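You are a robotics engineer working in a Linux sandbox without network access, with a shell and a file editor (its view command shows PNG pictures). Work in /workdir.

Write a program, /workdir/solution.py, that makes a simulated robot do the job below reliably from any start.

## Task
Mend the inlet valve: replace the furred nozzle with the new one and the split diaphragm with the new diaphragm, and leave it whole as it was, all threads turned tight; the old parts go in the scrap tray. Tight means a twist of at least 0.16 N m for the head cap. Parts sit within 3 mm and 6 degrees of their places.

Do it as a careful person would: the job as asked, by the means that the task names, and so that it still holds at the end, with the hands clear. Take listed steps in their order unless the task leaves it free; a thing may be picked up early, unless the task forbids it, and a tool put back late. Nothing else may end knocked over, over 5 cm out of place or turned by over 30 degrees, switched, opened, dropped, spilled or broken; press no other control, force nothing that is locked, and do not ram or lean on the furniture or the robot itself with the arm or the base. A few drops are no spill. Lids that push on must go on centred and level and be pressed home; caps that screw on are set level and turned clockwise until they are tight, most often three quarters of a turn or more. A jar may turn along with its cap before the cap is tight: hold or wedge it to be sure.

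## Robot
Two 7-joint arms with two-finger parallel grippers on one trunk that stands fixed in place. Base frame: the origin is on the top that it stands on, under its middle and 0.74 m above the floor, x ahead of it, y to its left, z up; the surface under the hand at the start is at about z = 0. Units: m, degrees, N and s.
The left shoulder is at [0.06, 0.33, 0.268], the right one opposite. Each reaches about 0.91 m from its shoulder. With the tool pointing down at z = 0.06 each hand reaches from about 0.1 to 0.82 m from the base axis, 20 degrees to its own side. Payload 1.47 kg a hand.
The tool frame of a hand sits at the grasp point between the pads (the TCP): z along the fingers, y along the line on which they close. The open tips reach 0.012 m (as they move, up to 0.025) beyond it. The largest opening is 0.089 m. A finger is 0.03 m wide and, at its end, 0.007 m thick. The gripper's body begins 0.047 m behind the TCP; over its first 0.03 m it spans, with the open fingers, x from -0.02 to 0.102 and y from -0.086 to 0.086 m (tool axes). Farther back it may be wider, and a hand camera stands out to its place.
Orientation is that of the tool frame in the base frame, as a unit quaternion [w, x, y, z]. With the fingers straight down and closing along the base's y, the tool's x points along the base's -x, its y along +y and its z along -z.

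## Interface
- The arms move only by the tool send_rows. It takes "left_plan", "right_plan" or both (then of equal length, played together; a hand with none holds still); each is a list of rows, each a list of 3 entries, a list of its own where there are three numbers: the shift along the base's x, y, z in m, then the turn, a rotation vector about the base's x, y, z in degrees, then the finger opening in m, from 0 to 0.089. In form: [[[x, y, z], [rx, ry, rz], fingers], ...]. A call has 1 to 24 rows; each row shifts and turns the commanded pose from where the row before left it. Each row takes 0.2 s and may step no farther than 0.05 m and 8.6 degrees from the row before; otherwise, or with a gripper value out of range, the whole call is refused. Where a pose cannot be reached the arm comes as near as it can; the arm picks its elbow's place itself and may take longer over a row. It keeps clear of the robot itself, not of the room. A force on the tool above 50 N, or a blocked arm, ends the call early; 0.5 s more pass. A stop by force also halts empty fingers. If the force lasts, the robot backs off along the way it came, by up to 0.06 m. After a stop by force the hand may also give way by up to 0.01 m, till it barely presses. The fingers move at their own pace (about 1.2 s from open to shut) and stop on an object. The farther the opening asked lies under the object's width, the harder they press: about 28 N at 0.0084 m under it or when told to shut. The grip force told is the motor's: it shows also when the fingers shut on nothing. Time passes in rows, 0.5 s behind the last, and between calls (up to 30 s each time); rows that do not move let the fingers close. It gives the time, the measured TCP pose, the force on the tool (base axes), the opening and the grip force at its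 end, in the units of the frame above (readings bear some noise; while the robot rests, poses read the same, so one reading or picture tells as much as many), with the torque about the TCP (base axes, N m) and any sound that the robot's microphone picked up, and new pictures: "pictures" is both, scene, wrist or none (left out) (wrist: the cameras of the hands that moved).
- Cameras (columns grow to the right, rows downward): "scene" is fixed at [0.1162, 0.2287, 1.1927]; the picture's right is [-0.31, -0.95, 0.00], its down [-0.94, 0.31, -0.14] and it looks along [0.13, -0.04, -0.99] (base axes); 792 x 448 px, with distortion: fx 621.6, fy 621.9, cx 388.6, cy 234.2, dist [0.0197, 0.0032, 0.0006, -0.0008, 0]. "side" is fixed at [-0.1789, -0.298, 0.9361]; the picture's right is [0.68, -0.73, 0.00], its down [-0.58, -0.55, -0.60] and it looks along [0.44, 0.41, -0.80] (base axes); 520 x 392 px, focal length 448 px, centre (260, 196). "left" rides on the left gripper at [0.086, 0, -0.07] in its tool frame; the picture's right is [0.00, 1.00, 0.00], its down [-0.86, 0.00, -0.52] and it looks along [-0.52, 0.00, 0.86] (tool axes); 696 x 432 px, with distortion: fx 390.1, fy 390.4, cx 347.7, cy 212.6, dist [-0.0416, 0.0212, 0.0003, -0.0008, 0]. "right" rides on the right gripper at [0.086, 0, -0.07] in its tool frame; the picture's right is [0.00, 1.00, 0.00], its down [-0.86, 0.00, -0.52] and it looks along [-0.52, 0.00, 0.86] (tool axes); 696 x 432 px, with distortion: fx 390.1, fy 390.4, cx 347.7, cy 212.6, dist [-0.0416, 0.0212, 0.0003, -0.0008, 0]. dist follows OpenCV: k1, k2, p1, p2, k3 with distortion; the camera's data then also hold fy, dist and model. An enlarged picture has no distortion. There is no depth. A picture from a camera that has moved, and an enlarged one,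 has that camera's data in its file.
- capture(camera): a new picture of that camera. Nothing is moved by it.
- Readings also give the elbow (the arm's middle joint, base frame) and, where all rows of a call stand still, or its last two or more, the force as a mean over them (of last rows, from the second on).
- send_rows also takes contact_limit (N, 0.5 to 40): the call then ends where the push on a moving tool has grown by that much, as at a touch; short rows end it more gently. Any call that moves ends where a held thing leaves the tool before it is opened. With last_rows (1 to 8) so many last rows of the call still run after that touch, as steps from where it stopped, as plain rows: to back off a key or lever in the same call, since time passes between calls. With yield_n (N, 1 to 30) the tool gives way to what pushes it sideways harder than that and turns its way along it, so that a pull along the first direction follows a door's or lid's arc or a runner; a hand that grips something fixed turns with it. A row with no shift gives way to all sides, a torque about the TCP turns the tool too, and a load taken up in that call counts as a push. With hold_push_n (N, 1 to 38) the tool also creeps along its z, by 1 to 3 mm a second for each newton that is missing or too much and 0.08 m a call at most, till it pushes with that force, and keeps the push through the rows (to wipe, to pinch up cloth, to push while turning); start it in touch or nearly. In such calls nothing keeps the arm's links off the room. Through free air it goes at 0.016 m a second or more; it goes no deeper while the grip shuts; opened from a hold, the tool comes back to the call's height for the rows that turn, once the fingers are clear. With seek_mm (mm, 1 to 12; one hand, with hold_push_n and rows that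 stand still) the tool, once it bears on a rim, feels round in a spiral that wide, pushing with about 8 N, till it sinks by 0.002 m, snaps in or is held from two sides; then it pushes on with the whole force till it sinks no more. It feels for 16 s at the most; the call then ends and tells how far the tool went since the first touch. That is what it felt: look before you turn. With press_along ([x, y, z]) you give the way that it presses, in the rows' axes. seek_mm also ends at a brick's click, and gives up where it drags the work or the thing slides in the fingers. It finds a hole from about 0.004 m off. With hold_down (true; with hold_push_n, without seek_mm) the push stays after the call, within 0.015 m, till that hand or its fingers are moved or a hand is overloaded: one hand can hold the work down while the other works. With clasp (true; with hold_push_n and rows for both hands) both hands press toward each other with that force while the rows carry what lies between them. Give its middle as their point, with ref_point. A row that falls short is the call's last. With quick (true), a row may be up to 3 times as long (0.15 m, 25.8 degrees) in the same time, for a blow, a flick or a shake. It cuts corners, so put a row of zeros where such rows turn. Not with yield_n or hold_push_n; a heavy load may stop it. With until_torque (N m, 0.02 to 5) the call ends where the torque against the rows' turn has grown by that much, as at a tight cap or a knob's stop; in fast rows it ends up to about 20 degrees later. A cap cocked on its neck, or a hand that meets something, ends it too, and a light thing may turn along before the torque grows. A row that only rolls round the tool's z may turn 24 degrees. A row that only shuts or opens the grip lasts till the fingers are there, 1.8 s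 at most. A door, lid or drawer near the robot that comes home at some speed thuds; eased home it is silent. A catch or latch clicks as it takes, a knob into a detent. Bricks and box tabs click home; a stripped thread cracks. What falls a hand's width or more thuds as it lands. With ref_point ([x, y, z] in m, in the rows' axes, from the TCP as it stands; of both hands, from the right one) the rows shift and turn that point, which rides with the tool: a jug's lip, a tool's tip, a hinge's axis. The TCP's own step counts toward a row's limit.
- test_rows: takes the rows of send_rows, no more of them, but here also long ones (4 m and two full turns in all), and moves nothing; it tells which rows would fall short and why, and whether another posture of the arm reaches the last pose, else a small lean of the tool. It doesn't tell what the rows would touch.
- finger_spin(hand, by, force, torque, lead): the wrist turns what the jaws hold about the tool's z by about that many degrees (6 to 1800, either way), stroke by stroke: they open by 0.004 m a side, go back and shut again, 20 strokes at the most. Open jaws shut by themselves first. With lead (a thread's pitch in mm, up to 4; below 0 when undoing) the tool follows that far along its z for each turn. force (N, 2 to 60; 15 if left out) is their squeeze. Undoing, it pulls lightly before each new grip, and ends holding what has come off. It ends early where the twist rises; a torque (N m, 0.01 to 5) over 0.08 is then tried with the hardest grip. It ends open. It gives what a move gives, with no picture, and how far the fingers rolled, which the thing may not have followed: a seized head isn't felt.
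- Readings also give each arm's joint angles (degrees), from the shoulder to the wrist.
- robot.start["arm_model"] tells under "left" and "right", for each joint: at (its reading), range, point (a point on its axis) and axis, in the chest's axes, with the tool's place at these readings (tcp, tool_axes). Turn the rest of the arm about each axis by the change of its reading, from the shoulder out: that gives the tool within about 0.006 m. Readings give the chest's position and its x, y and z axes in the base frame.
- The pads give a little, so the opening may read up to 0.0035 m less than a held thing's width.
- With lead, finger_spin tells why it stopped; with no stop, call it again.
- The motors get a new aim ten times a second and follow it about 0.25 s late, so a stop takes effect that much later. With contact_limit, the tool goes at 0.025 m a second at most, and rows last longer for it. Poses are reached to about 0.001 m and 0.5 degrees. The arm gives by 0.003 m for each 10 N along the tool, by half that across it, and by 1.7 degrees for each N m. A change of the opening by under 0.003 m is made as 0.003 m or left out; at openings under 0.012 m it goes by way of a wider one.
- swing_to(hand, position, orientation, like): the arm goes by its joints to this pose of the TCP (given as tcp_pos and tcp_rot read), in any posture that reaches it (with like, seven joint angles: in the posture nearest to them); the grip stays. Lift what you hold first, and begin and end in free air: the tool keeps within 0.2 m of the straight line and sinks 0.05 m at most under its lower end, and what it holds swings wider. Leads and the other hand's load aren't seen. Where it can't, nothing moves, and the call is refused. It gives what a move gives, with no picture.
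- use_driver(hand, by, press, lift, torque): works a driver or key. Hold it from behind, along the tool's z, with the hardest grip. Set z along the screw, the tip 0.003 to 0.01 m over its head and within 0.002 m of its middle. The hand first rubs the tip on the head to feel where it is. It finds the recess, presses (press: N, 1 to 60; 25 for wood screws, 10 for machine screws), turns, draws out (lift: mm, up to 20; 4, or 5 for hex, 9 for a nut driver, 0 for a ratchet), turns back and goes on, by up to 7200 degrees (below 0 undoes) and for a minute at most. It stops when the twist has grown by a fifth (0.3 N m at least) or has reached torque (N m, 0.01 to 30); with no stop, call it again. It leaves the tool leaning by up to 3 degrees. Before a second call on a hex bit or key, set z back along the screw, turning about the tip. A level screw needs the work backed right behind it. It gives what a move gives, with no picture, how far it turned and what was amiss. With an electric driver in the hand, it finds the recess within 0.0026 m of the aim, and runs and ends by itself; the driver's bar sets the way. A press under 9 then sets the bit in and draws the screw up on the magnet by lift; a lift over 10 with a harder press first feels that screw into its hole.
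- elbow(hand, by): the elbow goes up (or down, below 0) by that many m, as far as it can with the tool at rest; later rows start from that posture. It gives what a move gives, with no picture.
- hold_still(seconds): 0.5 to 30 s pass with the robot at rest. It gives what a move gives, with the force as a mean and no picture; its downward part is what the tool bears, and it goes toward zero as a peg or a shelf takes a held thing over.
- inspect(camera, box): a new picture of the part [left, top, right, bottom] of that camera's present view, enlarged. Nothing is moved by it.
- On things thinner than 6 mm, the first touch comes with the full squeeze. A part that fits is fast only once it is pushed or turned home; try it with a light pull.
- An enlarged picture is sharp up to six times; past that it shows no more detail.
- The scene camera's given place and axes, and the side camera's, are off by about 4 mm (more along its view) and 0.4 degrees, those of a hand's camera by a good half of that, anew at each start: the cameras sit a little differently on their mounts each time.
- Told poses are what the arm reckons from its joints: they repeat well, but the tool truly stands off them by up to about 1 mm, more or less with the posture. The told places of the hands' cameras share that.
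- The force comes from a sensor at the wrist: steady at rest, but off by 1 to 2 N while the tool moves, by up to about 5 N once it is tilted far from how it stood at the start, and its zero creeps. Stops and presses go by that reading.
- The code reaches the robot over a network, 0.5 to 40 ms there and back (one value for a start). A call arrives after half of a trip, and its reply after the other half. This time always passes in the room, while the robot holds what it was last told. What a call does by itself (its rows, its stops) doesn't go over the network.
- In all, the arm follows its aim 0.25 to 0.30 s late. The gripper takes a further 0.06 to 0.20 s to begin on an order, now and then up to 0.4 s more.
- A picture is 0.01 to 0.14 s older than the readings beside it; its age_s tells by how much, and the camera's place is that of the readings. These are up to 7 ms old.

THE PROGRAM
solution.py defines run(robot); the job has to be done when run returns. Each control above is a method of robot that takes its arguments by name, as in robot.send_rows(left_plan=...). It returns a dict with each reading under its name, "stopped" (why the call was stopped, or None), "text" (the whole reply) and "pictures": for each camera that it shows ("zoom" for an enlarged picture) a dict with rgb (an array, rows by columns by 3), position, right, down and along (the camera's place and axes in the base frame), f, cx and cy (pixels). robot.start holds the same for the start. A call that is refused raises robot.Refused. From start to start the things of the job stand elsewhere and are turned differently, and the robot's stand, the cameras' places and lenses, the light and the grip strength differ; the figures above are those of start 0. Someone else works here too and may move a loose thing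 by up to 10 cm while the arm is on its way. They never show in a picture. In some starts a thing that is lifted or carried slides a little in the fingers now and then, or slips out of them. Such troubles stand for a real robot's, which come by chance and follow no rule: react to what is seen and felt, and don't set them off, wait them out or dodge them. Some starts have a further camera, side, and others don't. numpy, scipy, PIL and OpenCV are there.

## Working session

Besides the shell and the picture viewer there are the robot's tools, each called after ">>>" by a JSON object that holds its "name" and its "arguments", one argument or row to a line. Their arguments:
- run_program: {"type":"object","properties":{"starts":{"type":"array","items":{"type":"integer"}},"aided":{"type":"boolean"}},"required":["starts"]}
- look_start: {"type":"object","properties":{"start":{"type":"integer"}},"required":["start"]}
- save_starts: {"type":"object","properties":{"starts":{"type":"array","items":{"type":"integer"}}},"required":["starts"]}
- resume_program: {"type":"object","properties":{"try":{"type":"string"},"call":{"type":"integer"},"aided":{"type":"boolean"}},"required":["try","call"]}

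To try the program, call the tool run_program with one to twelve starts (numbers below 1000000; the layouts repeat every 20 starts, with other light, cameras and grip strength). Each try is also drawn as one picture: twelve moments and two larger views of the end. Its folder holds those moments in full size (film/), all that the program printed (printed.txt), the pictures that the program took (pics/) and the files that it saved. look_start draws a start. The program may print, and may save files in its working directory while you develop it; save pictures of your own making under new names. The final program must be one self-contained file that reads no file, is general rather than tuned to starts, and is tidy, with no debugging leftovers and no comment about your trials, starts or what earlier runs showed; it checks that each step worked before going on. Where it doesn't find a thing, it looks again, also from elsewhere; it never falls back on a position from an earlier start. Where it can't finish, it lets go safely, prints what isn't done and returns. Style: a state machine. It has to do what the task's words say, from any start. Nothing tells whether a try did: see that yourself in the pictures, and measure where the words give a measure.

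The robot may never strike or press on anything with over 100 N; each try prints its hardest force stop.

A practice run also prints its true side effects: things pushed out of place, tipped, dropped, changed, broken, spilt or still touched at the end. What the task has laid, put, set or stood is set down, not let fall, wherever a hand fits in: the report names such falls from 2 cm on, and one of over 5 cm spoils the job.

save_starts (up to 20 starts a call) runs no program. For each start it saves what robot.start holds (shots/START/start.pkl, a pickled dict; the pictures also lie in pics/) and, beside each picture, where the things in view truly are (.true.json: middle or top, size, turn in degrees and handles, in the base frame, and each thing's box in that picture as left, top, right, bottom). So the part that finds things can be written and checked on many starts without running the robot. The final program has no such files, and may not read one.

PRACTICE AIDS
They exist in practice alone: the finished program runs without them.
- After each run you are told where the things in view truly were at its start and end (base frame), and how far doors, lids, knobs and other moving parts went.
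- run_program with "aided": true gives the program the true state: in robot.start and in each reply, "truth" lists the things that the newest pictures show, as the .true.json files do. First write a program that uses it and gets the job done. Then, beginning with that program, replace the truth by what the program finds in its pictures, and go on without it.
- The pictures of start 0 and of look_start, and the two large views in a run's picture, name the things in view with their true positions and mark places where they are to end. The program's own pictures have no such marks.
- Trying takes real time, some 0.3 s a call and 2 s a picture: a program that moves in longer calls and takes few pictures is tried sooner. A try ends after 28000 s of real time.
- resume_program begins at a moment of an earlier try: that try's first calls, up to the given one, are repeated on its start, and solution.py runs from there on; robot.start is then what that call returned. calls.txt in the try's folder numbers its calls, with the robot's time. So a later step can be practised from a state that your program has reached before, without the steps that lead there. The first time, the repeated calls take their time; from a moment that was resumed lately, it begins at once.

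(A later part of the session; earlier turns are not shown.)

>>> {"name": "run_program", "arguments": {
  "starts": [112,113,114,115,116,117,118,119,120,121,122,123]
}}

```text
start 112: the program ran to its end; ended at 863 s after 519 calls; force stops 0; side effects: none; picture: runs/029_start112/film.png
truly, at the start (base frame, m): new nozzle middle [0.39, 0.156, 0.014], turned -56.0 degrees; new diaphragm middle [0.325, 0.262, 0.007], turned 57.0 degrees; float arm middle [0.33, -0.123, 0.147], turned -90.0 degrees; pivot pin middle [0.327, -0.085, 0.177], turned -90.0 degrees; head cap middle [0.33, -0.025, 0.141], turned -90.0 degrees; scrap tray top [0.245, -0.323, 0.004], turned -64.0 degrees; leaflet middle [0.604, 0.179, 0.133], turned -74.0 degrees; spares block middle [0.305, 0.164, 0.009], turned -81.0 degrees; scrap tray middle [0.245, -0.323, 0.015], turned -64.0 degrees
truly, at the end (base frame, m): new nozzle middle [0.331, -0.025, 0.127], turned -72.0 degrees; new diaphragm middle [0.33, -0.026, 0.148], turned 13.0 degrees; float arm middle [0.33, -0.123, 0.147], turned -91.0 degrees; pivot pin middle [0.327, -0.084, 0.177], turned -89.0 degrees; head cap middle [0.33, -0.025, 0.142], turned -98.0 degrees; furred nozzle middle [0.242, -0.284, 0.018], turned -120.0 degrees; split diaphragm middle [0.274, -0.351, 0.011], turned -135.0 degrees; scrap tray top [0.245, -0.323, 0.004], turned -64.0 degrees
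The valve is mended.

start 113: the program ran to its end; ended at 923 s after 532 calls; force stops 0; side effects: none; picture: runs/029_start113/film.png
truly, at the start (base frame, m): new nozzle middle [0.17, 0.235, 0.014], turned 127.0 degrees; new diaphragm middle [0.276, 0.351, 0.007], turned -123.0 degrees; float arm middle [0.23, 0.027, 0.147], turned -90.0 degrees; pivot pin middle [0.227, 0.065, 0.177], turned -90.0 degrees; head cap middle [0.23, 0.125, 0.141], turned -90.0 degrees; scrap tray top [0.15, -0.177, 0.004], turned -98.0 degrees; leaflet middle [0.51, 0.272, 0.133], turned -104.0 degrees
truly, at the end (base frame, m): new nozzle middle [0.23, 0.124, 0.127], turned 143.0 degrees; seat ring middle [0.23, 0.125, 0.133], turned -90.0 degrees; new diaphragm middle [0.229, 0.124, 0.148], turned -168.0 degrees; float arm middle [0.231, 0.027, 0.147], turned -90.0 degrees; pivot pin middle [0.227, 0.065, 0.177], turned -89.0 degrees; head cap middle [0.23, 0.125, 0.142], turned -78.0 degrees; furred nozzle middle [0.138, -0.175, 0.018], turned -75.0 degrees; split diaphragm middle [0.167, -0.143, 0.011], turned -151.0 degrees; scrap tray top [0.15, -0.177, 0.004], turned -98.0 degrees
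The valve is mended.

start 114: the program ran to its end; ended at 892 s after 533 calls; force stops 0; side effects: none; picture: runs/029_start114/film.png
truly, at the start (base frame, m): new nozzle middle [0.253, 0.295, 0.014], turned -1.0 degrees; new diaphragm middle [0.322, 0.289, 0.007], turned -84.0 degrees; float arm middle [0.28, -0.073, 0.147], turned -90.0 degrees; pivot pin middle [0.277, -0.035, 0.177], turned -90.0 degrees; head cap middle [0.28, 0.025, 0.141], turned -90.0 degrees; scrap tray top [0.38, -0.358, 0.004], turned -113.0 degrees; leaflet middle [0.52, 0.212, 0.133], turned -92.0 degrees; spares block middle [0.212, 0.141, 0.009], turned -59.0 degrees; scrap tray middle [0.38, -0.358, 0.015], turned -113.0 degrees
truly, at the end (base frame, m): new nozzle middle [0.28, 0.026, 0.127], turned -48.0 degrees; new diaphragm middle [0.28, 0.024, 0.148], turned -129.0 degrees; float arm middle [0.281, -0.073, 0.158], turned -89.0 degrees; pivot pin middle [0.277, -0.035, 0.177], turned -91.0 degrees; head cap middle [0.28, 0.025, 0.142], turned -83.0 degrees; furred nozzle middle [0.405, -0.329, 0.018], turned -150.0 degrees; split diaphragm middle [0.378, -0.396, 0.011], turned -165.0 degrees; scrap tray top [0.38, -0.358, 0.004], turned -113.0 degrees
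The valve is mended.

start 115: the program ran to its end; ended at 856 s after 522 calls; force stops 0; side effects: none; picture: runs/029_start115/film.png
truly, at the start (base frame, m): new nozzle middle [0.379, 0.112, 0.014], turned 91.0 degrees; new diaphragm middle [0.393, 0.244, 0.007], turned -108.0 degrees; float arm middle [0.33, -0.073, 0.147], turned -90.0 degrees; pivot pin middle [0.327, -0.035, 0.177], turned -90.0 degrees; head cap middle [0.33, 0.025, 0.141], turned -90.0 degrees; scrap tray top [0.318, -0.342, 0.004], turned -77.0 degrees; leaflet middle [0.608, 0.156, 0.133], turned -74.0 degrees
truly, at the end (base frame, m): new nozzle middle [0.33, 0.026, 0.127], turned 91.0 degrees; new diaphragm middle [0.331, 0.024, 0.148], turned -138.0 degrees; float arm middle [0.33, -0.073, 0.147], turned -90.0 degrees; pivot pin middle [0.327, -0.035, 0.177], turned -90.0 degrees; head cap middle [0.33, 0.025, 0.142], turned -52.0 degrees; furred nozzle middle [0.322, -0.305, 0.018], turned -147.0 degrees; split diaphragm middle [0.338, -0.375, 0.011], turned -166.0 degrees; scrap tray top [0.318, -0.342, 0.004], turned -77.0 degrees
Could not put the head cap aside: the head cap slipped out of the fingers.
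The valve is mended.

start 116: the program ran to its end; ended at 867 s after 520 calls; force stops 0; side effects: none; picture: runs/029_start116/film.png
truly, at the start (base frame, m): new nozzle middle [0.262, 0.3, 0.014], turned -91.0 degrees; new diaphragm middle [0.341, 0.244, 0.007], turned -128.0 degrees; float arm middle [0.28, -0.073, 0.147], turned -90.0 degrees; pivot pin middle [0.277, -0.035, 0.177], turned -90.0 degrees; head cap middle [0.28, 0.025, 0.141], turned -90.0 degrees; scrap tray top [0.217, -0.304, 0.004], turned -117.0 degrees; leaflet middle [0.542, 0.215, 0.133], turned -110.0 degrees; scrap tray middle [0.217, -0.304, 0.015], turned -117.0 degrees; spares block middle [0.233, 0.2, 0.009], turned -63.0 degrees
truly, at the end (base frame, m): new nozzle middle [0.28, 0.024, 0.127], turned -136.0 degrees; new diaphragm middle [0.28, 0.024, 0.148], turned -173.0 degrees; float arm middle [0.281, -0.073, 0.147], turned -90.0 degrees; pivot pin middle [0.277, -0.035, 0.177], turned -91.0 degrees; head cap middle [0.28, 0.025, 0.142], turned -50.0 degrees; furred nozzle middle [0.213, -0.342, 0.018], turned 166.0 degrees; split diaphragm middle [0.245, -0.277, 0.011], turned -135.0 degrees; scrap tray top [0.217, -0.304, 0.004], turned -117.0 degrees
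Could not put the head cap aside: the head cap slipped out of the fingers.
The valve is mended.

start 117: the program ran to its end; ended at 909 s after 531 calls; force stops 0; side effects: none; picture: runs/029_start117/film.png
truly, at the start (base frame, m): new nozzle middle [0.134, 0.126, 0.014], turned -147.0 degrees; new diaphragm middle [0.301, 0.294, 0.007], turned 46.0 degrees; float arm middle [0.28, -0.073, 0.147], turned -90.0 degrees; pivot pin middle [0.277, -0.035, 0.177], turned -90.0 degrees; head cap middle [0.28, 0.025, 0.141], turned -90.0 degrees; scrap tray top [0.201, -0.323, 0.004], turned -100.0 degrees; leaflet middle [0.586, 0.215, 0.133], turned -84.0 degrees; spares block middle [0.148, 0.066, 0.009], turned -119.0 degrees; scrap tray middle [0.201, -0.323, 0.015], turned -100.0 degrees
truly, at the end (base frame, m): new nozzle middle [0.28, 0.024, 0.127], turned -180.0 degrees; new diaphragm middle [0.28, 0.025, 0.148], turned 1.0 degrees; float arm middle [0.28, -0.073, 0.147], turned -90.0 degrees; pivot pin middle [0.277, -0.035, 0.177], turned -90.0 degrees; head cap middle [0.28, 0.025, 0.142], turned 5.0 degrees; furred nozzle middle [0.206, -0.361, 0.018], turned 150.0 degrees; split diaphragm middle [0.219, -0.289, 0.011], turned -74.0 degrees; scrap tray top [0.201, -0.323, 0.004], turned -100.0 degrees
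The valve is mended.

start 118: the program ran to its end; ended at 1007 s after 604 calls; force stops 0; side effects: none; picture: runs/029_start118/film.png
truly, at the start (base frame, m): new nozzle middle [0.37, 0.326, 0.014], turned 31.0 degrees; new diaphragm middle [0.285, 0.27, 0.025], turned 18.0 degrees; float arm middle [0.33, 0.027, 0.147], turned -90.0 degrees; pivot pin middle [0.327, 0.065, 0.177], turned -90.0 degrees; head cap middle [0.33, 0.125, 0.141], turned -90.0 degrees; scrap tray top [0.253, -0.196, 0.004], turned -127.0 degrees; leaflet middle [0.58, 0.381, 0.133], turned -75.0 degrees; spares block middle [0.266, 0.246, 0.009], turned -63.0 degrees
truly, at the end (base frame, m): new nozzle middle [0.331, 0.124, 0.127], turned -13.0 degrees; new diaphragm middle [0.331, 0.124, 0.148], turned 2.0 degrees; float arm middle [0.33, 0.027, 0.147], turned -90.0 degrees; pivot pin middle [0.327, 0.065, 0.177], turned -91.0 degrees; head cap middle [0.33, 0.125, 0.141], turned 35.0 degrees; furred nozzle middle [0.242, -0.231, 0.018], turned 0.0 degrees; split diaphragm middle [0.284, -0.175, 0.011], turned -120.0 degrees; scrap tray top [0.253, -0.196, 0.004], turned -127.0 degrees
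The valve is mended.

start 119: the program ran to its end; ended at 785 s after 402 calls; force stops 0; side effects: none; picture: runs/029_start119/film.png
truly, at the start (base frame, m): new nozzle middle [0.306, 0.115, 0.014], turned -74.0 degrees; new diaphragm middle [0.133, 0.028, 0.016], turned 163.0 degrees; float arm middle [0.23, -0.173, 0.147], turned -90.0 degrees; pivot pin middle [0.227, -0.135, 0.177], turned -90.0 degrees; head cap middle [0.23, -0.075, 0.141], turned -90.0 degrees; leaflet middle [0.552, 0.083, 0.133], turned -91.0 degrees; scrap tray middle [0.221, -0.437, 0.015], turned -79.0 degrees
truly, at the end (base frame, m): new nozzle middle [0.306, 0.115, 0.014], turned -74.0 degrees; seat ring middle [0.558, -0.364, 0.011], turned -150.0 degrees; new diaphragm middle [0.133, 0.028, 0.016], turned 163.0 degrees; float arm middle [0.391, -0.281, 0.037], turned -75.0 degrees; pivot pin middle [0.373, -0.072, 0.007], turned -15.0 degrees; head cap middle [0.515, -0.238, 0.029], turned -117.0 degrees; furred nozzle middle [0.525, -0.536, 0.014], turned -113.0 degrees; split diaphragm middle [0.24, -0.471, 0.011], turned 167.0 degrees; scrap tray top [0.221, -0.437, 0.004], turned -79.0 degrees
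Could not put the furred nozzle in the scrap tray: the furred nozzle slipped out of the fingers.
Could not put the furred nozzle in the scrap tray: no grip suits the furred nozzle as it is.
Could not put the furred nozzle aside: no grip suits the furred nozzle as it is.
Could not put the furred nozzle in the scrap tray: no grip suits the furred nozzle as it is.
Could not put the furred nozzle aside: no grip suits the furred nozzle as it is.
Could not put the furred nozzle in the scrap tray: the furred nozzle is not where it was.
Could not put the furred nozzle in the scrap tray: the furred nozzle is not where it was.
Could not put the furred nozzle in the scrap tray: no grip suits the furred nozzle as it is.
Could not put the furred nozzle in the scrap tray: no grip suits the furred nozzle as it is.
Could not put the furred nozzle aside: no grip suits the furred nozzle as it is.
Could not put the furred nozzle in the scrap tray: no grip suits the furred nozzle as it is.
Could not put the furred nozzle aside: no grip suits the furred nozzle as it is.
Not done: put the furred nozzle in the scrap tray; fit the new nozzle; fit the seat ring; fit the new diaphragm; fit the head cap; fit the float arm; fit the pivot pin; tighten the head cap.

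start 120: the program ran to its end; ended at 925 s after 545 calls; force stops 0; side effects: none; picture: runs/029_start120/film.png
truly, at the start (base frame, m): new nozzle middle [0.488, 0.216, 0.014], turned -126.0 degrees; new diaphragm middle [0.261, 0.242, 0.007], turned 151.0 degrees; float arm middle [0.33, 0.077, 0.147], turned -90.0 degrees; pivot pin middle [0.327, 0.115, 0.177], turned -90.0 degrees; head cap middle [0.33, 0.175, 0.141], turned -90.0 degrees; scrap tray top [0.253, -0.18, 0.004], turned -87.0 degrees; leaflet middle [0.519, 0.473, 0.133], turned -89.0 degrees; spares block middle [0.267, 0.379, 0.009], turned -100.0 degrees
truly, at the end (base frame, m): seat ring middle [0.33, 0.175, 0.133], turned -177.0 degrees; new diaphragm middle [0.33, 0.175, 0.148], turned 76.0 degrees; float arm middle [0.33, 0.077, 0.147], turned -90.0 degrees; pivot pin middle [0.327, 0.115, 0.177], turned -90.0 degrees; head cap middle [0.33, 0.175, 0.142], turned -80.0 degrees; furred nozzle middle [0.255, -0.216, 0.018], turned -1.0 degrees; split diaphragm middle [0.265, -0.144, 0.011], turned -60.0 degrees; scrap tray top [0.253, -0.18, 0.004], turned -87.0 degrees; leaflet middle [0.519, 0.473, 0.133], turned -89.0 degrees
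Could not fit the float arm: the float arm is not where it was.
The valve is mended.

start 121: the program ran to its end; ended at 804 s after 505 calls; force stops 0; side effects: none; picture: runs/029_start121/film.png
truly, at the start (base frame, m): new nozzle middle [0.383, 0.048, 0.014], turned 74.0 degrees; new diaphragm middle [0.263, 0.045, 0.007], turned -54.0 degrees; float arm middle [0.28, -0.123, 0.147], turned -90.0 degrees; pivot pin middle [0.277, -0.085, 0.177], turned -90.0 degrees; head cap middle [0.28, -0.025, 0.141], turned -90.0 degrees; scrap tray top [0.197, -0.349, 0.004], turned -108.0 degrees; scrap tray middle [0.197, -0.349, 0.015], turned -108.0 degrees
truly, at the end (base frame, m): new nozzle middle [0.28, -0.024, 0.127], turned 89.0 degrees; new diaphragm middle [0.28, -0.025, 0.148], turned -100.0 degrees; float arm middle [0.28, -0.123, 0.147], turned -90.0 degrees; pivot pin middle [0.277, -0.085, 0.177], turned -89.0 degrees; head cap middle [0.28, -0.025, 0.142], turned -85.0 degrees; furred nozzle middle [0.198, -0.387, 0.018], turned -180.0 degrees; split diaphragm middle [0.22, -0.318, 0.011], turned -135.0 degrees; scrap tray top [0.197, -0.349, 0.004], turned -108.0 degrees
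The valve is mended.

start 122: the program ran to its end; ended at 919 s after 542 calls; force stops 0; side effects: none; picture: runs/029_start122/film.png
truly, at the start (base frame, m): new nozzle middle [0.34, 0.242, 0.014], turned 163.0 degrees; new diaphragm middle [0.337, 0.122, 0.011], turned 99.0 degrees; float arm middle [0.28, 0.027, 0.147], turned -90.0 degrees; pivot pin middle [0.277, 0.065, 0.177], turned -90.0 degrees; head cap middle [0.28, 0.125, 0.141], turned -90.0 degrees; scrap tray top [0.247, -0.258, 0.004], turned -81.0 degrees; spares block middle [0.172, 0.263, 0.009], turned -117.0 degrees; leaflet middle [0.576, 0.427, 0.133], turned -84.0 degrees
truly, at the end (base frame, m): new nozzle middle [0.28, 0.125, 0.127], turned 117.0 degrees; seat ring middle [0.28, 0.125, 0.133], turned 119.0 degrees; new diaphragm middle [0.28, 0.125, 0.148], turned 57.0 degrees; float arm middle [0.281, 0.027, 0.147], turned -90.0 degrees; pivot pin middle [0.277, 0.066, 0.177], turned -89.0 degrees; head cap middle [0.28, 0.125, 0.142], turned -68.0 degrees; furred nozzle middle [0.262, -0.292, 0.018], turned -16.0 degrees; split diaphragm middle [0.254, -0.22, 0.011], turned 135.0 degrees; scrap tray top [0.247, -0.258, 0.004], turned -81.0 degrees
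Could not fit the new nozzle: the fingers did not close on the new nozzle.
The valve is mended.

start 123: the program ran to its end; ended at 839 s after 510 calls; force stops 0; side effects: none; picture: runs/029_start123/film.png
truly, at the start (base frame, m): new nozzle middle [0.432, -0.035, 0.014], turned -51.0 degrees; new diaphragm middle [0.254, -0.015, 0.007], turned -65.0 degrees; float arm middle [0.33, -0.023, 0.147], turned -90.0 degrees; pivot pin middle [0.327, 0.015, 0.177], turned -90.0 degrees; head cap middle [0.33, 0.075, 0.141], turned -90.0 degrees; scrap tray top [0.397, -0.235, 0.004], turned -55.0 degrees; scrap tray middle [0.397, -0.235, 0.015], turned -55.0 degrees; leaflet middle [0.593, 0.243, 0.133], turned -96.0 degrees; spares block middle [0.217, 0.12, 0.009], turned -99.0 degrees
truly, at the end (base frame, m): new nozzle middle [0.331, 0.075, 0.127], turned -37.0 degrees; new diaphragm middle [0.33, 0.076, 0.148], turned -110.0 degrees; float arm middle [0.331, -0.023, 0.147], turned -90.0 degrees; pivot pin middle [0.327, 0.015, 0.177], turned -91.0 degrees; head cap middle [0.33, 0.075, 0.142], turned -68.0 degrees; furred nozzle middle [0.428, -0.257, 0.018], turned -134.0 degrees; split diaphragm middle [0.386, -0.197, 0.011], turned -121.0 degrees; scrap tray top [0.397, -0.234, 0.004], turned -55.0 degrees
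The valve is mended.
```

View /workdir/runs/029_start114/film.png

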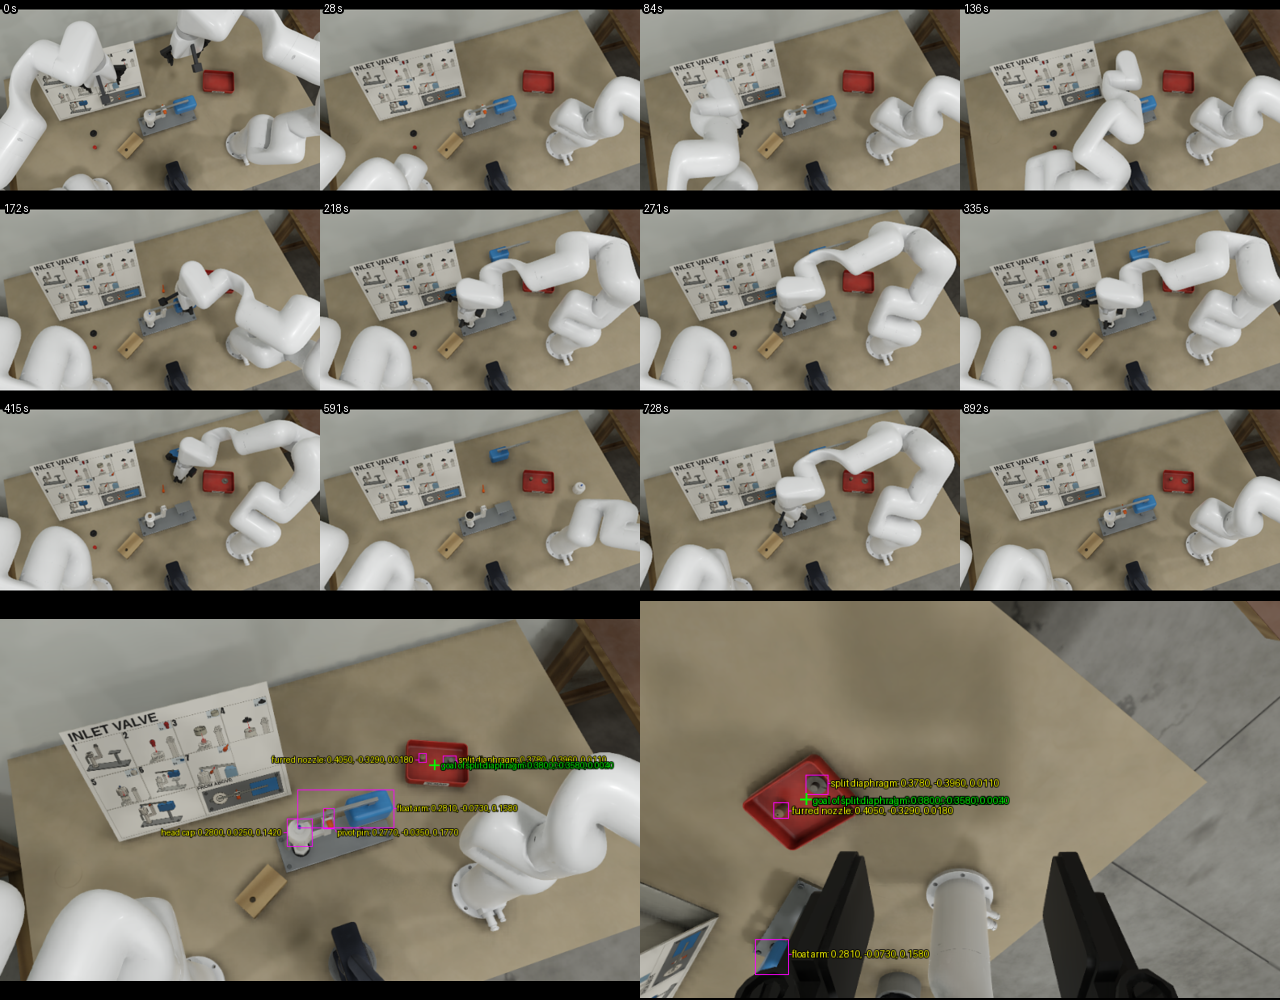

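View /workdir/runs/029_start119/film.png

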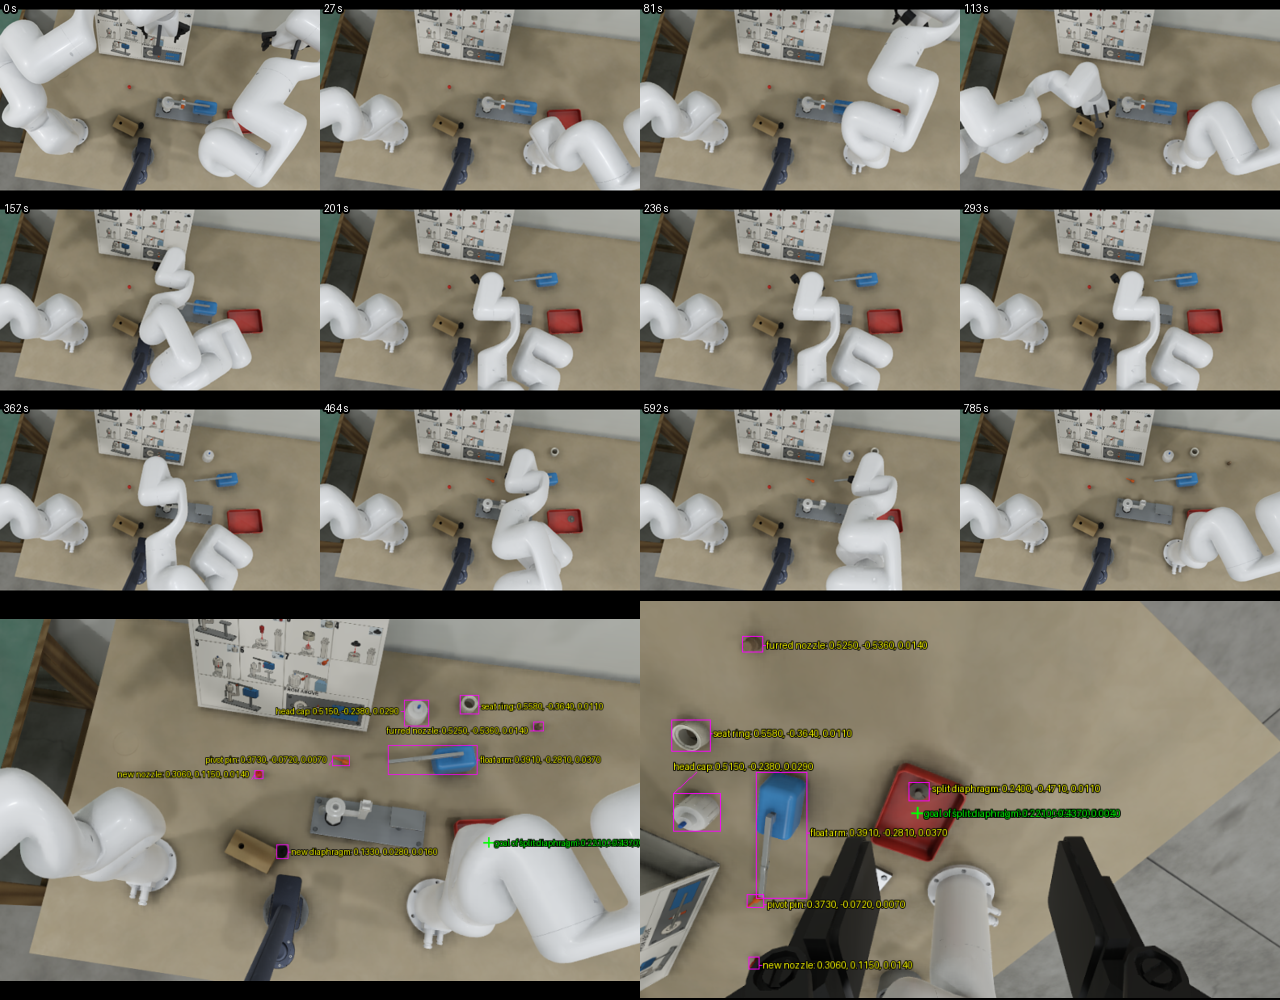

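```bash
cd /workdir; cp solution.py /tmp/final_029.py; ls runs/029_start114 runs/029_start114/film; ls runs/029_start114/pics | tail -20; tail -40 runs/029_start114/calls.txt | cut -c1-200
```

```text
runs/029_start114:
calls.txt
film
film.png
pics
printed.txt
solution.py

runs/029_start114/film:
00_0s.png
01_28s.png
02_84s.png
03_136s.png
04_172s.png
05_218s.png
06_271s.png
07_335s.png
08_415s.png
09_591s.png
10_728s.png
11_892s.png
536_right.json
536_right.png
541_right.json
541_right.png
545_zoom.json
545_zoom.png
549_zoom.json
549_zoom.png
558_zoom.json
558_zoom.png
559_zoom.json
559_zoom.png
566_zoom.json
566_zoom.png
570_zoom.json
570_zoom.png
574_right.json
574_right.png
578_zoom.json
578_zoom.png
494 834.4 s hold_still
495 834.4 s capture
496 834.8 s test_rows
497 837.1 s send_rows
498 838.1 s hold_still
499 838.2 s inspect
500 840.5 s test_rows
501 843.7 s send_rows
502 844.7 s hold_still
503 844.7 s inspect
504 845.8 s send_rows
505 848.4 s send_rows
506 849.5 s send_rows
507 850.7 s send_rows
508 851.0 s test_rows
509 854.5 s send_rows
510 855.6 s hold_still
511 855.6 s inspect
512 855.8 s inspect
513 859.2 s send_rows
514 864.6 s send_rows
515 867.6 s send_rows
516 868.8 s send_rows
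517 870.6 s send_rows
518 871.6 s hold_still
519 871.6 s inspect
520 872.0 s test_rows
521 875.4 s send_rows
522 876.4 s hold_still
523 876.5 s inspect
524 877.2 s test_rows
525 880.9 s send_rows
526 881.9 s hold_still
527 881.9 s capture
528 882.5 s test_rows
529 883.6 s send_rows
530 884.7 s hold_still
531 884.7 s inspect
532 890.7 s send_rows
533 891.7 s send_rows
```

```bash
cd /workdir; cat dev/m2.py; ls runs/029_start114/pics | grep png | tail -16; ls runs/029_start119/pics | grep png | tail -60 | tr '\n' ' '
```

```text
import sys, cv2, numpy as np, glob
# usage: m2.py cols scale glob1 glob2 ...
cols=int(sys.argv[1]); sc=float(sys.argv[2]); ims=[]
for g in sys.argv[3:]:
    for f in sorted(glob.glob(g)):
        im=cv2.resize(cv2.imread(f),(int(696*sc),int(432*sc)),interpolation=cv2.INTER_AREA)
        cv2.putText(im,f.replace('runs/','').replace('/pics','').replace('.png','')[-30:],(3,12),0,0.4,(0,255,255),1); ims.append(im)
while len(ims)%cols: ims.append(ims[0]*0)
cv2.imwrite('/tmp/a.png',np.vstack([np.hstack(ims[i:i+cols]) for i in range(0,len(ims),cols)]))
385_right.png
393_zoom.png
397_zoom.png
521_right.png
531_zoom.png
532_right.png
536_right.png
541_right.png
545_zoom.png
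549_zoom.png
558_zoom.png
559_zoom.png
566_zoom.png
570_zoom.png
574_right.png
578_zoom.png
000_left.png 000_right.png 000_scene.png 000_side.png 010_left.png 014_left.png 019_left.png 027_right.png 031_right.png 036_right.png 041_zoom.png 050_zoom.png 056_zoom.png 062_zoom.png 071_zoom.png 080_zoom.png 087_zoom.png 092_right.png 101_right.png 107_right.png 112_zoom.png 214_zoom.png 222_right.png 229_zoom.png 233_zoom.png 244_right.png 245_zoom.png 251_zoom.png 256_zoom.png 266_zoom.png 272_zoom.png 277_zoom.png 288_right.png 292_zoom.png 296_zoom.png 310_right.png 314_zoom.png 319_zoom.png 333_right.png 337_zoom.png 341_zoom.png 347_zoom.png 351_right.png 355_zoom.png 359_zoom.png 365_zoom.png 369_right.png 373_zoom.png 377_zoom.png 391_right.png 395_zoom.png 399_zoom.png 413_right.png 417_zoom.png 421_zoom.png 435_right.png 439_zoom.png 443_zoom.png 
```

```bash
cd /workdir; cat src/p7*.py
```

```text
# ------------------------------------------------------------------------------------------- handling

TIGHT = 0.25    # N m: the twist that the cap is given


class Thread(Enum):
    FREE = "the cap is off its thread"
    ENGAGED = "the cap is on its thread"
    TIGHT = "the cap has been given its twist"


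class Fitter:
    """Takes parts, carries them, sets them down or into the valve, and turns the cap."""

    def __init__(self, bench):
        self.bench = bench
        self.thread = Thread.ENGAGED

    def choose(self, part, starts, goals):
        """The best way to pick a part up for one of the goals, with the first of its grips that serves, or None."""
        hands = sorted(self.bench.hands, key=lambda hand: hand.arm.awkwardness(starts.poses, spun=False).min())
        for grip in part.kind.grips:
            best, bound = None, 12.0
            for hand in hands:
                pick = self.bench.planner(hand, part).pick(grip, starts, goals, bound - 0.5 * hand.idle)
                if pick:
                    best, bound = pick, pick.cost + 0.5 * hand.idle
            if best:
                return best
        return None

    def present_places(self, part):
        return Places(part.alike(part.pose), 0.0, self.bench.seat_of(part)[1] if part.fitted else Z)

    def seat_places(self, part):
        home, way = self.bench.seat_of(part)
        return Places(part.alike(home), 0.0, way, part.seat.lean)

    def tray_places(self, part):
        bench = self.bench
        others = [other.middle for other in bench.parts if other is not part]
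        poses, costs = [], []
        for x, y, rest in itertools.product((-36, 0, 36), (-12, 0, 12), part.resting(part.kind.rests)):
            point = apply(bench.tray.pose, (x * MM, y * MM, TRAY_FLOOR))
            if all(length(point - other) > 0.04 for other in others):
                poses.append(shift(*point) @ rest)
                costs.append(0.0 if x else 0.3)
        return Places(np.array(poses), np.array(costs))

    def table_places(self, part):
        """Sets of places on the table, the best first: in the part's usual rest, tipped so that it falls into
        that, in another rest from which it can be brought to those, and in any rest at all."""
        bench, kind = self.bench, part.kind
        goals = [bench.spots(part, kind.rests[:1])]
        yield goals[0]
        if kind.tips:
            goals.append(bench.spots(part, kind.tips, above=6 * MM))
            yield goals[1]
        others = bench.spots(part, kind.rests[1:])
        if bench.holder(part) or self.choose(part, self.present_places(part), others):
            for goal in goals:
                costs = others.costs
                for _ in range(4):
                    if not (pick := self.choose(part, Places(others.poses, costs), goal)):
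                        break
                    yield Places(part.alike(pick.start))
                    costs = np.where(others.poses[:, :3, 2] @ pick.start[:3, 2] > 0.85, np.inf, costs)
            yield others

    def sight_seat(self, hand, part):
        """Looks at a part's seat and corrects where the valve is. Gives the shift that this makes."""
        bench, seat = self.bench, part.seat
        valve = bench.valve.pose
        shape = Shape(*seat.host.solids, *(part.shape.at(inverse(valve) @ part.pose) if part.fitted else ()))
        view = hand.look(apply(valve, seat.mouth), 0.04)
        fit = Fit(shape, valve, [view], (3, 3, 0, 0, 0, 0), bench.scene(part))
        if fit.support < 0.25 or fit.share < 0.15:
            raise Unseen(f"the seat of the {part.name} does not show")
        correction = fit.pose @ inverse(valve)
        for thing in (bench.valve, *(other for other in bench.parts if other.fitted)):
            thing.pose = correction @ thing.pose
        return correction

    def sight_loose(self, hand, thing):
        """Looks at a loose thing and corrects where it is. Gives the shift that this makes."""
        fit = self.bench.sighting(thing, thing.pose, [hand.look(thing.middle, thing.radius + 8 * MM)], thing.slack)
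        if fit.merit < 0.35:
            thing.measured = False
            raise Trouble(f"the {thing.name} is not where it was")
        correction, thing.pose = fit.pose @ inverse(thing.pose), fit.pose
        if correction[2, 2] < 0:
            raise Trouble(f"the {thing.name} is the other way up")
        return correction

    def sight_load(self, hand):
        """Looks how the part sits between the fingers. They squash a soft one, whose tilt then cannot be told."""
        part, pose = hand.load, hand.pose @ hand.hold
        view = hand.look(apply(pose, part.shape.middle), part.radius + 8 * MM, past_load=False)
        squashed = hand.pose @ np.diag([1, min((hand.width + 0.2 * MM) / part.grip.width, 1), 1, 1]) @ hand.hold
        across = hand.pose[:3, 1]
        falling = aligning(hand.pose[:3, 2], across * across[2] - Z) @ hand.pose
        slack = (0.3, 0.3, 6, 0, 0 if part.grip.soft else 10, 0)
        fit = Fit(part.shape, squashed, [view], slack, self.bench.scene(), falling)
        if fit.support < 0.25:
            raise Unseen(f"the {part.name} does not show between the fingers")
        seen = fit.pose @ inverse(squashed) @ pose
        if apart(seen, pose) > 2 * MM or length(turn_between(seen, pose)) > 4:
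            hand.hold = inverse(hand.pose) @ seen

    def reach_round(self, hand, part, tool):
        """Brings the open fingers round a part, after a last look at it."""
        hand.opening = part.grip.opening
        self.bench.travel(hand, backed(tool, HOVER), tool)
        tool = (self.sight_seat if part.fitted else self.sight_loose)(hand, part) @ tool
        hand.go_straight(backed(tool, HOVER - 12 * MM))
        if hand.follow(line(hand.aim, tool, 4 * MM), contact_limit=5):
            hand.go_straight(backed(tool, HOVER), 0.01)
            part.measured, part.pose = part.fitted, raised(part.pose, 1.5 * MM * part.suspect)
            raise Trouble(f"the fingers met something on their way round the {part.name}")

    def take(self, part, pick):
        """Picks a part up, out of its seat if it is in it."""
        hand, part.grip, part.pose = pick.hand, pick.grip, pick.start
        way, depth = (self.bench.seat_of(part)[1], part.seat.depth) if part.fitted else (Z, 0.0)
        self.reach_round(hand, part, pick.tool)
        hand.close_on(part)
        hand.load, hand.hold = part, inverse(hand.aim) @ part.pose
        if hand.follow(line(hand.aim, shift(*way * (depth + 10 * MM)) @ hand.aim, 4 * MM), contact_limit=15):
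            self.let_go(hand)
            part.measured = part.fitted
            if part is self.bench.cap and part.fitted:
                self.thread = Thread.ENGAGED
            raise Trouble(f"the {part.name} does not come free")
        part.fitted, part.suspect, part.misses = False, False, 0

    def bring(self, part, choices):
        """Has a hand hold a part for the first of some sets of places that it can go to. Gives hand and place."""
        bench = self.bench
        for places in choices:
            if not bench.holder(part) and (pick := self.choose(part, self.present_places(part), places)):
                self.take(part, pick)
            if hand := bench.holder(part):
                place, _ = bench.planner(hand).visit(places, inverse(hand.hold), part.grip)
                if place is not None:
                    return hand, place
        raise NoGrip(f"no grip suits the {part.name} as it is")

    def let_go(self, hand):
        """Opens the fingers and draws them back."""
        part = hand.load
        part.pose, part.remedy = hand.pose @ hand.hold, None
        hand.open(part.grip.opening)
        hand.go_straight(backed(hand.aim, HOVER), 0.01)

    def set_down(self, hand, place, floor=None):
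        """Sets the held part down gently in a place on the table or on a loose floor."""
        part, tool = hand.load, place @ inverse(hand.hold)
        rests = part.settled(place, (0.0, TRAY_FLOOR)) is not None
        self.bench.travel(hand, raised(tool, 0.035), tool, backed(tool, HOVER))
        if floor:
            place = self.sight_loose(hand, floor) @ place
        with suppress(Unseen):
            self.sight_load(hand)
        tool = place @ inverse(hand.hold)
        if hand.follow(line(hand.aim, raised(tool, 6 * MM), 4 * MM), contact_limit=3):
            if hand.pose[2, 3] > tool[2, 3] + 12 * MM:
                self.bench.shun(place)
                raise Trouble(f"something is in the way of the {part.name}")
        else:
            hand.feel(raised(tool, -6 * MM if rests else 0.0), 2.0)
        part.measured = False
        self.let_go(hand)
        if rests:
            part.pose, part.measured = place, True
            self.sight_loose(hand, part)

    def insert(self, hand, place):
        """Puts the held part into its seat, and looks whether it sits right."""
        bench, part, seat = self.bench, hand.load, hand.load.seat
        way, tool = bench.seat_of(part)[1], place @ inverse(hand.hold)
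        peek = backed(shift(*way * (seat.depth + 10 * MM)) @ tool, 0.03)
        aside = peek @ shift(*(apply(inverse(peek) @ bench.valve.pose, seat.mouth)[:2] - seat.sight))
        planner = bench.planner(hand)
        if planner.room(aside, planner.points()) > 6 * MM and planner.reaches(aside):
            peek = aside
        bench.travel(hand, peek, tool, backed(tool, HOVER))
        with suppress(Unseen):
            place = self.sight_seat(hand, part) @ place
        self.sight_load(hand)
        tool = place @ inverse(hand.hold)
        hand.go(planner.path(shift(*way * (seat.depth + 6 * MM)) @ tool, 0.012))
        hand.feel(shift(*way * -3 * MM) @ tool, 4.0)
        if not self.press_home(hand, place, way):
            hand.go_straight(shift(*way * (seat.depth + 8 * MM)) @ hand.aim, 4 * MM)
            raise Misfit(f"the {part.name} does not go into its seat")
        part.measured = False
        self.let_go(hand)
        view = hand.look(part.middle, part.radius + 14 * MM)
        bench.check_seat(part, [view])
        if part.suspect:
            bench.check_seat(part, [view, bench.view_of(part.middle, part.radius, 14 * MM, [view.eye])])
        if part.suspect:
            raise Misfit(f"the {part.name} does not sit right")

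    def press_home(self, hand, place, way):
        """Feels round for the seat while the held part stands short of its place. Tells whether it gets there."""
        def short_and_wide():
            offset = (hand.pose @ hand.hold)[:3, 3] - place[:3, 3]
            return offset @ way, length(np.cross(offset, way))

        allowed, before = hand.load.seat.short, np.inf
        if short_and_wide()[0] > allowed:
            with suppress(Unseen):
                self.sight_load(hand)
        short, wide = short_and_wide()[0], 0.0
        while allowed < short < before - MM and wide < 3 * MM:
            hand.seek(-way)
            before, (short, wide) = short, short_and_wide()
        return short < allowed + 1.5 * MM and wide < 6 * MM

    def put_aside(self, part):
        self.set_down(*self.bring(part, self.table_places(part)))

    def scrap(self, part):
        self.set_down(*self.bring(part, [self.tray_places(part)]), self.bench.tray)

    def fit(self, part):
        self.insert(*self.bring(part, [self.seat_places(part)]))

    def shove(self, part):
        """Moves a part that cannot be taken where it lies along the table, pinched anyhow or pushed."""
        bench, part.remedy, part.misses = self.bench, None, 0
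        hand, move = bench.best_hand(lambda hand: bench.planner(hand, part).shove(part, bench.extent))
        if move is None:
            part.measured = False
            raise NoGrip(f"no hand gets at the {part.name}")
        start, end, opening = move
        hand.set_fingers(opening)
        bench.travel(hand, backed(start, HOVER), start, end)
        part.measured = False
        hand.feel(start, 4.0, 4 * MM)
        if apart(hand.pose, start) < 4 * MM:
            lift = 5 * MM if opening else 0.0
            hand.set_fingers(0.0)
            hand.follow([raised(start, lift)] * 3)
            hand.feel(raised(end, lift), 8.0, 4 * MM)
            hand.set_fingers(opening)
            part.pose = shift(*(hand.pose - start)[:2, 3]) @ part.pose
        hand.go_straight(backed(hand.aim, HOVER), 0.01)

    @contextmanager
    def hand_round(self, cap):
        """Keeps a hand round the cap in the valve. Gives it and the tool's pose in the cap's frame."""
        hand, tool = self.bench.best_hand(lambda hand: self.bench.planner(hand, cap).twisting_grip(cap))
        if tool is None:
            raise Trouble("no hand can turn the cap")
        self.reach_round(hand, cap, tool)
        self.thread = Thread.ENGAGED
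        try:
            yield hand, inverse(cap.pose) @ hand.aim
        finally:
            hand.open(cap.grip.opening)
            hand.go_straight(backed(hand.aim, HOVER))

    def turns_in(self, cap):
        """By how many turns the cap is reckoned to be down its thread."""
        return (self.bench.seat_of(cap)[0][2, 3] - cap.pose[2, 3]) / CAP_LEAD

    def twist(self, hand, grasp, start, end, step, **limits):
        """Turns the gripped cap from one angle to another, following its thread. Tells whether that was stopped."""
        cap, before = self.bench.cap, hand.pose
        turns_in = self.turns_in(cap)
        goal = raised(cap.pose, np.clip((end - start) / 360, turns_in - CAP_TURNS, turns_in) * CAP_LEAD)
        stopped = hand.follow(line(hand.aim, goal @ turn(Z, end) @ grasp, 0.01, step), **limits)
        turned = turn_between(before, hand.pose)[2] / 360
        cap.pose = raised(cap.pose, np.clip(turned, turns_in - CAP_TURNS, turns_in) * CAP_LEAD)
        return stopped

    def regrip(self, hand, grasp, at):
        """Grips the cap anew at an angle. Gives what the twist read while the fingers were open."""
        cap = self.bench.cap
        hand.open(cap.grip.opening)
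        hand.go(line(hand.aim, cap.pose @ turn(Z, at) @ grasp, 0.01, 22))
        hand.settle()
        zero = hand.torque[2]
        hand.close_on(cap)
        return zero

    @staticmethod
    def lifts(hand):
        """Whether what the hand grips follows a light pull."""
        hand.settle()
        rest, force = hand.aim, hand.force[2]
        hand.follow([raised(rest, k * MM) for k in (1, 2, 3)])
        hand.settle()
        pull = force - hand.force[2]
        hand.follow([rest])
        return pull < 2.5

    def unscrew(self, cap):
        """Turns the cap until a light pull lifts it, and leaves it there."""
        with self.hand_round(cap) as (hand, grasp):
            for _ in range(28):
                self.regrip(hand, grasp, -STROKE)
                if self.twist(hand, grasp, -STROKE, STROKE, 15, until_torque=1.2):
                    raise Trouble("the cap does not turn")
                if self.turns_in(cap) < 0.04 and self.lifts(hand):
                    self.thread = Thread.FREE
                    return
            raise Trouble("the cap does not come off its thread")

    def tighten(self, cap):
        """Runs the cap down its thread, and then creeps up to the twist that it needs."""
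        with self.hand_round(cap) as (hand, grasp):
            for _ in range(28):
                zero = self.regrip(hand, grasp, STROKE)
                step = 10 if self.turns_in(cap) < CAP_TURNS - 0.6 else 4
                if not self.twist(hand, grasp, STROKE, -STROKE, step, until_torque=0.08):
                    hand.settle()
                    if hand.torque[2] - zero < 0.07:
                        continue
                for at in np.arange(turn_between(cap.pose @ grasp, hand.aim)[2], -STROKE - 10, -2):
                    hand.settle()
                    if hand.torque[2] - zero > TIGHT:
                        cap.suspect = self.turns_in(cap) < CAP_TURNS - 0.5
                        if cap.suspect:
                            raise Misfit("the cap sticks before it is down")
                        self.thread = Thread.TIGHT
                        return
                    self.twist(hand, grasp, at, at - 2, 3)
            cap.suspect = True
            raise Misfit("the cap does not get tight")


# -------------------------------------------------------------------------------------- state machine

class State(Enum):
    SURVEY = "survey the table"
    FIND = "find the {}"
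    UNSCREW = "unscrew the {}"
    PUT_ASIDE = "put the {} aside"
    SHOVE = "shove the {} into the open"
    SCRAP = "put the {} in the scrap tray"
    FIT = "fit the {}"
    TIGHTEN = "tighten the {}"
    CHECK = "check the finished work"
    DONE = "nothing"


class Job:
    """The state machine. Each state acts on one thing; what is then known of the things decides the next state."""

    TRIES, STEPS = 8, 100

    def __init__(self, robot):
        self.bench = Bench(robot)
        self.fitter = fitter = Fitter(self.bench)
        self.troubles = (Trouble, robot.Refused)
        self.failures = Counter()
        self.surveyed = self.checked = False
        self.actions = {State.SURVEY: self.survey, State.FIND: self.find, State.UNSCREW: fitter.unscrew,
                        State.PUT_ASIDE: fitter.put_aside, State.SHOVE: fitter.shove, State.SCRAP: fitter.scrap,
                        State.FIT: fitter.fit, State.TIGHTEN: fitter.tighten, State.CHECK: self.check}

    @property
    def stack(self):
        """The parts in the valve, the innermost first."""
        return [part for part in self.bench.parts if part.fitted]

    def next_state(self):
        """The next state and its thing. A part left in the fingers by a failure gets every second try as it is."""
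        bench = self.bench
        if not self.surveyed:
            return State.SURVEY, bench.valve
        for thing in (*bench.parts, bench.tray):
            if not thing.measured:
                return State.FIND, thing
        state, part = self.next_work()
        for other in bench.parts:
            if other.remedy:
                return other.remedy, other
            if bench.holder(other) and (other is not part or self.failures[state, part] % 2 == 0):
                return State.PUT_ASIDE, other
        return state, part

    def next_work(self):
        """Strips the valve down to what may stay in it, and builds it up from there."""
        bench, stack = self.bench, self.stack
        wanted = [part for part in bench.parts if part not in bench.scrap]
        for part in bench.scrap:
            if not part.fitted and (bench.holder(part) or not bench.in_tray(part)):
                return State.SCRAP, part
        for part in wanted:
            if not part.fitted and not bench.holder(part) and part.middle[2] > BODY.low[2]:
                return State.PUT_ASIDE, part
        if stack != wanted[:len(stack)] or any(part.suspect for part in stack):
            if stack[-1] is bench.cap and self.fitter.thread is not Thread.FREE:
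                return State.UNSCREW, bench.cap
            return State.SCRAP if stack[-1] in bench.scrap else State.PUT_ASIDE, stack[-1]
        if bench.cap.fitted and self.fitter.thread is not Thread.TIGHT:
            return State.TIGHTEN, bench.cap
        if stack != wanted:
            return State.FIT, wanted[len(stack)]
        return State.DONE if self.checked else State.CHECK, bench.valve

    def survey(self, valve):
        bench = self.bench
        for hand in bench.hands:
            hand.go_straight(raised(hand.aim, max(hand.home[2, 3] - hand.aim[2, 3], 0)))
        for hand in bench.hands:
            hand.swing_home()
        views = bench.tour()
        valve.shape = WHOLE_VALVE
        if not bench.locate(valve, views):
            raise Trouble("the valve is nowhere to be seen")
        for thing in (bench.leaflet, bench.tray, bench.block):
            bench.locate(thing, views)
        valve.shape = STAND
        for part in bench.parts:
            if part not in bench.spares:
                part.pose = valve.pose @ (CAP_POSE if part is bench.cap else part.seat.pose)
                part.fitted = part.measured = True
        bench.map_table(views)
        self.surveyed = True

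    def find(self, thing):
        if isinstance(thing, Part):
            self.bench.find(thing)
        elif not self.bench.locate(thing, self.bench.tour()):
            raise Trouble(f"the {thing.name} is nowhere to be seen")

    def check(self, valve):
        """Looks once more at the tray and at the top of the valve."""
        bench = self.bench
        view = bench.view_of(bench.tray.middle, bench.tray.radius, 0.01)
        for thing in (bench.tray, *bench.scrap):
            thing.measured = bench.sighting(thing, thing.pose, [view], thing.slack).merit > 0.35
        view = bench.view_of(apply(valve.pose, PIN_SEAT.mouth), 0.06, 1.0)
        for part in (bench.float, bench.pin):
            bench.check_seat(part, [view])
        self.checked = True

    def react(self, state, part, trouble):
        """Notes what a failure with a part calls for, beyond another try."""
        count, below = self.failures[state, part], [other for other in self.stack if other is not part]
        if isinstance(trouble, Misfit) and count % 2 == 0 and below:
            below[-min(count // 2, len(below))].suspect = True
        if state is State.SHOVE and isinstance(trouble, NoGrip):
            for other in self.bench.neighbours(part):
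                other.remedy = State.PUT_ASIDE
        if state not in (State.PUT_ASIDE, State.SCRAP, State.FIT) or part.fitted:
            return
        part.misses += 1
        stuck = part.misses >= 3 or (isinstance(trouble, NoGrip) and state is State.PUT_ASIDE)
        if stuck and not self.bench.holder(part) and part.middle[2] < BODY.low[2]:
            part.remedy = State.SHOVE
        elif isinstance(trouble, (NoGrip, Misfit)):
            part.remedy = State.PUT_ASIDE

    def let_go_safely(self):
        """Sets down what a hand still holds, wherever it first touches if need be, and takes both hands away."""
        for hand in self.bench.hands:
            if hand.load:
                with suppress(*self.troubles):
                    self.fitter.put_aside(hand.load)
            if hand.load:
                with suppress(*self.troubles):
                    hand.feel(raised(hand.aim, -hand.aim[2, 3]), 2.0, 5 * MM)
                    self.fitter.let_go(hand)
        for hand in self.bench.hands:
            with suppress(*self.troubles):
                self.bench.park(hand)

    def undone(self):
        bench = self.bench
        steps = [(State.SCRAP, part) for part in bench.scrap
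                 if not (part.measured and bench.tray.measured and bench.in_tray(part))]
        steps += [(State.FIT, part) for part in bench.parts
                  if part not in bench.scrap and not (part.fitted and part.measured)]
        if self.fitter.thread is not Thread.TIGHT:
            steps.append((State.TIGHTEN, bench.cap))
        return [state.value.format(thing.name) for state, thing in steps] or [State.CHECK.value]

    def run(self):
        for _ in range(self.STEPS):
            state, thing = step = self.next_state()
            if state is State.DONE or self.failures[step] >= self.TRIES:
                break
            try:
                self.actions[state](thing)
            except self.troubles as trouble:
                print(f"Could not {state.value.format(thing.name)}: {trouble}.")
                self.failures[step] += 1
                self.react(state, thing, trouble)
        self.let_go_safely()
        print("The valve is mended." if state is State.DONE else "Not done: " + "; ".join(self.undone()) + ".")


def run(robot):
    Job(robot).run()
```

```bash
cd /workdir; P=runs/029_start114/pics; python3 dev/m2.py 3 0.62 $P/532_right.png $P/536_right.png $P/541_right.png $P/545_zoom.png $P/549_zoom.png $P/558_zoom.png $P/559_zoom.png $P/566_zoom.png $P/570_zoom.png $P/574_right.png $P/578_zoom.png $P/531_zoom.png; ls $P | grep png | tr '\n' ' '
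```

```text
000_left.png 000_right.png 000_scene.png 000_side.png 010_left.png 014_left.png 019_left.png 027_right.png 031_right.png 036_right.png 044_zoom.png 049_zoom.png 054_zoom.png 059_zoom.png 064_zoom.png 074_zoom.png 081_zoom.png 090_right.png 100_right.png 107_right.png 113_zoom.png 214_zoom.png 224_right.png 231_zoom.png 236_zoom.png 246_right.png 247_zoom.png 253_zoom.png 258_zoom.png 266_zoom.png 273_zoom.png 277_zoom.png 286_right.png 287_zoom.png 293_zoom.png 300_zoom.png 308_zoom.png 309_zoom.png 313_zoom.png 319_zoom.png 326_zoom.png 335_zoom.png 336_zoom.png 342_zoom.png 349_zoom.png 357_zoom.png 358_zoom.png 364_zoom.png 368_zoom.png 375_zoom.png 384_zoom.png 385_right.png 393_zoom.png 397_zoom.png 521_right.png 531_zoom.png 532_right.png 536_right.png 541_right.png 545_zoom.png 549_zoom.png 558_zoom.png 559_zoom.png 566_zoom.png 570_zoom.png 574_right.png 578_zoom.png 
```

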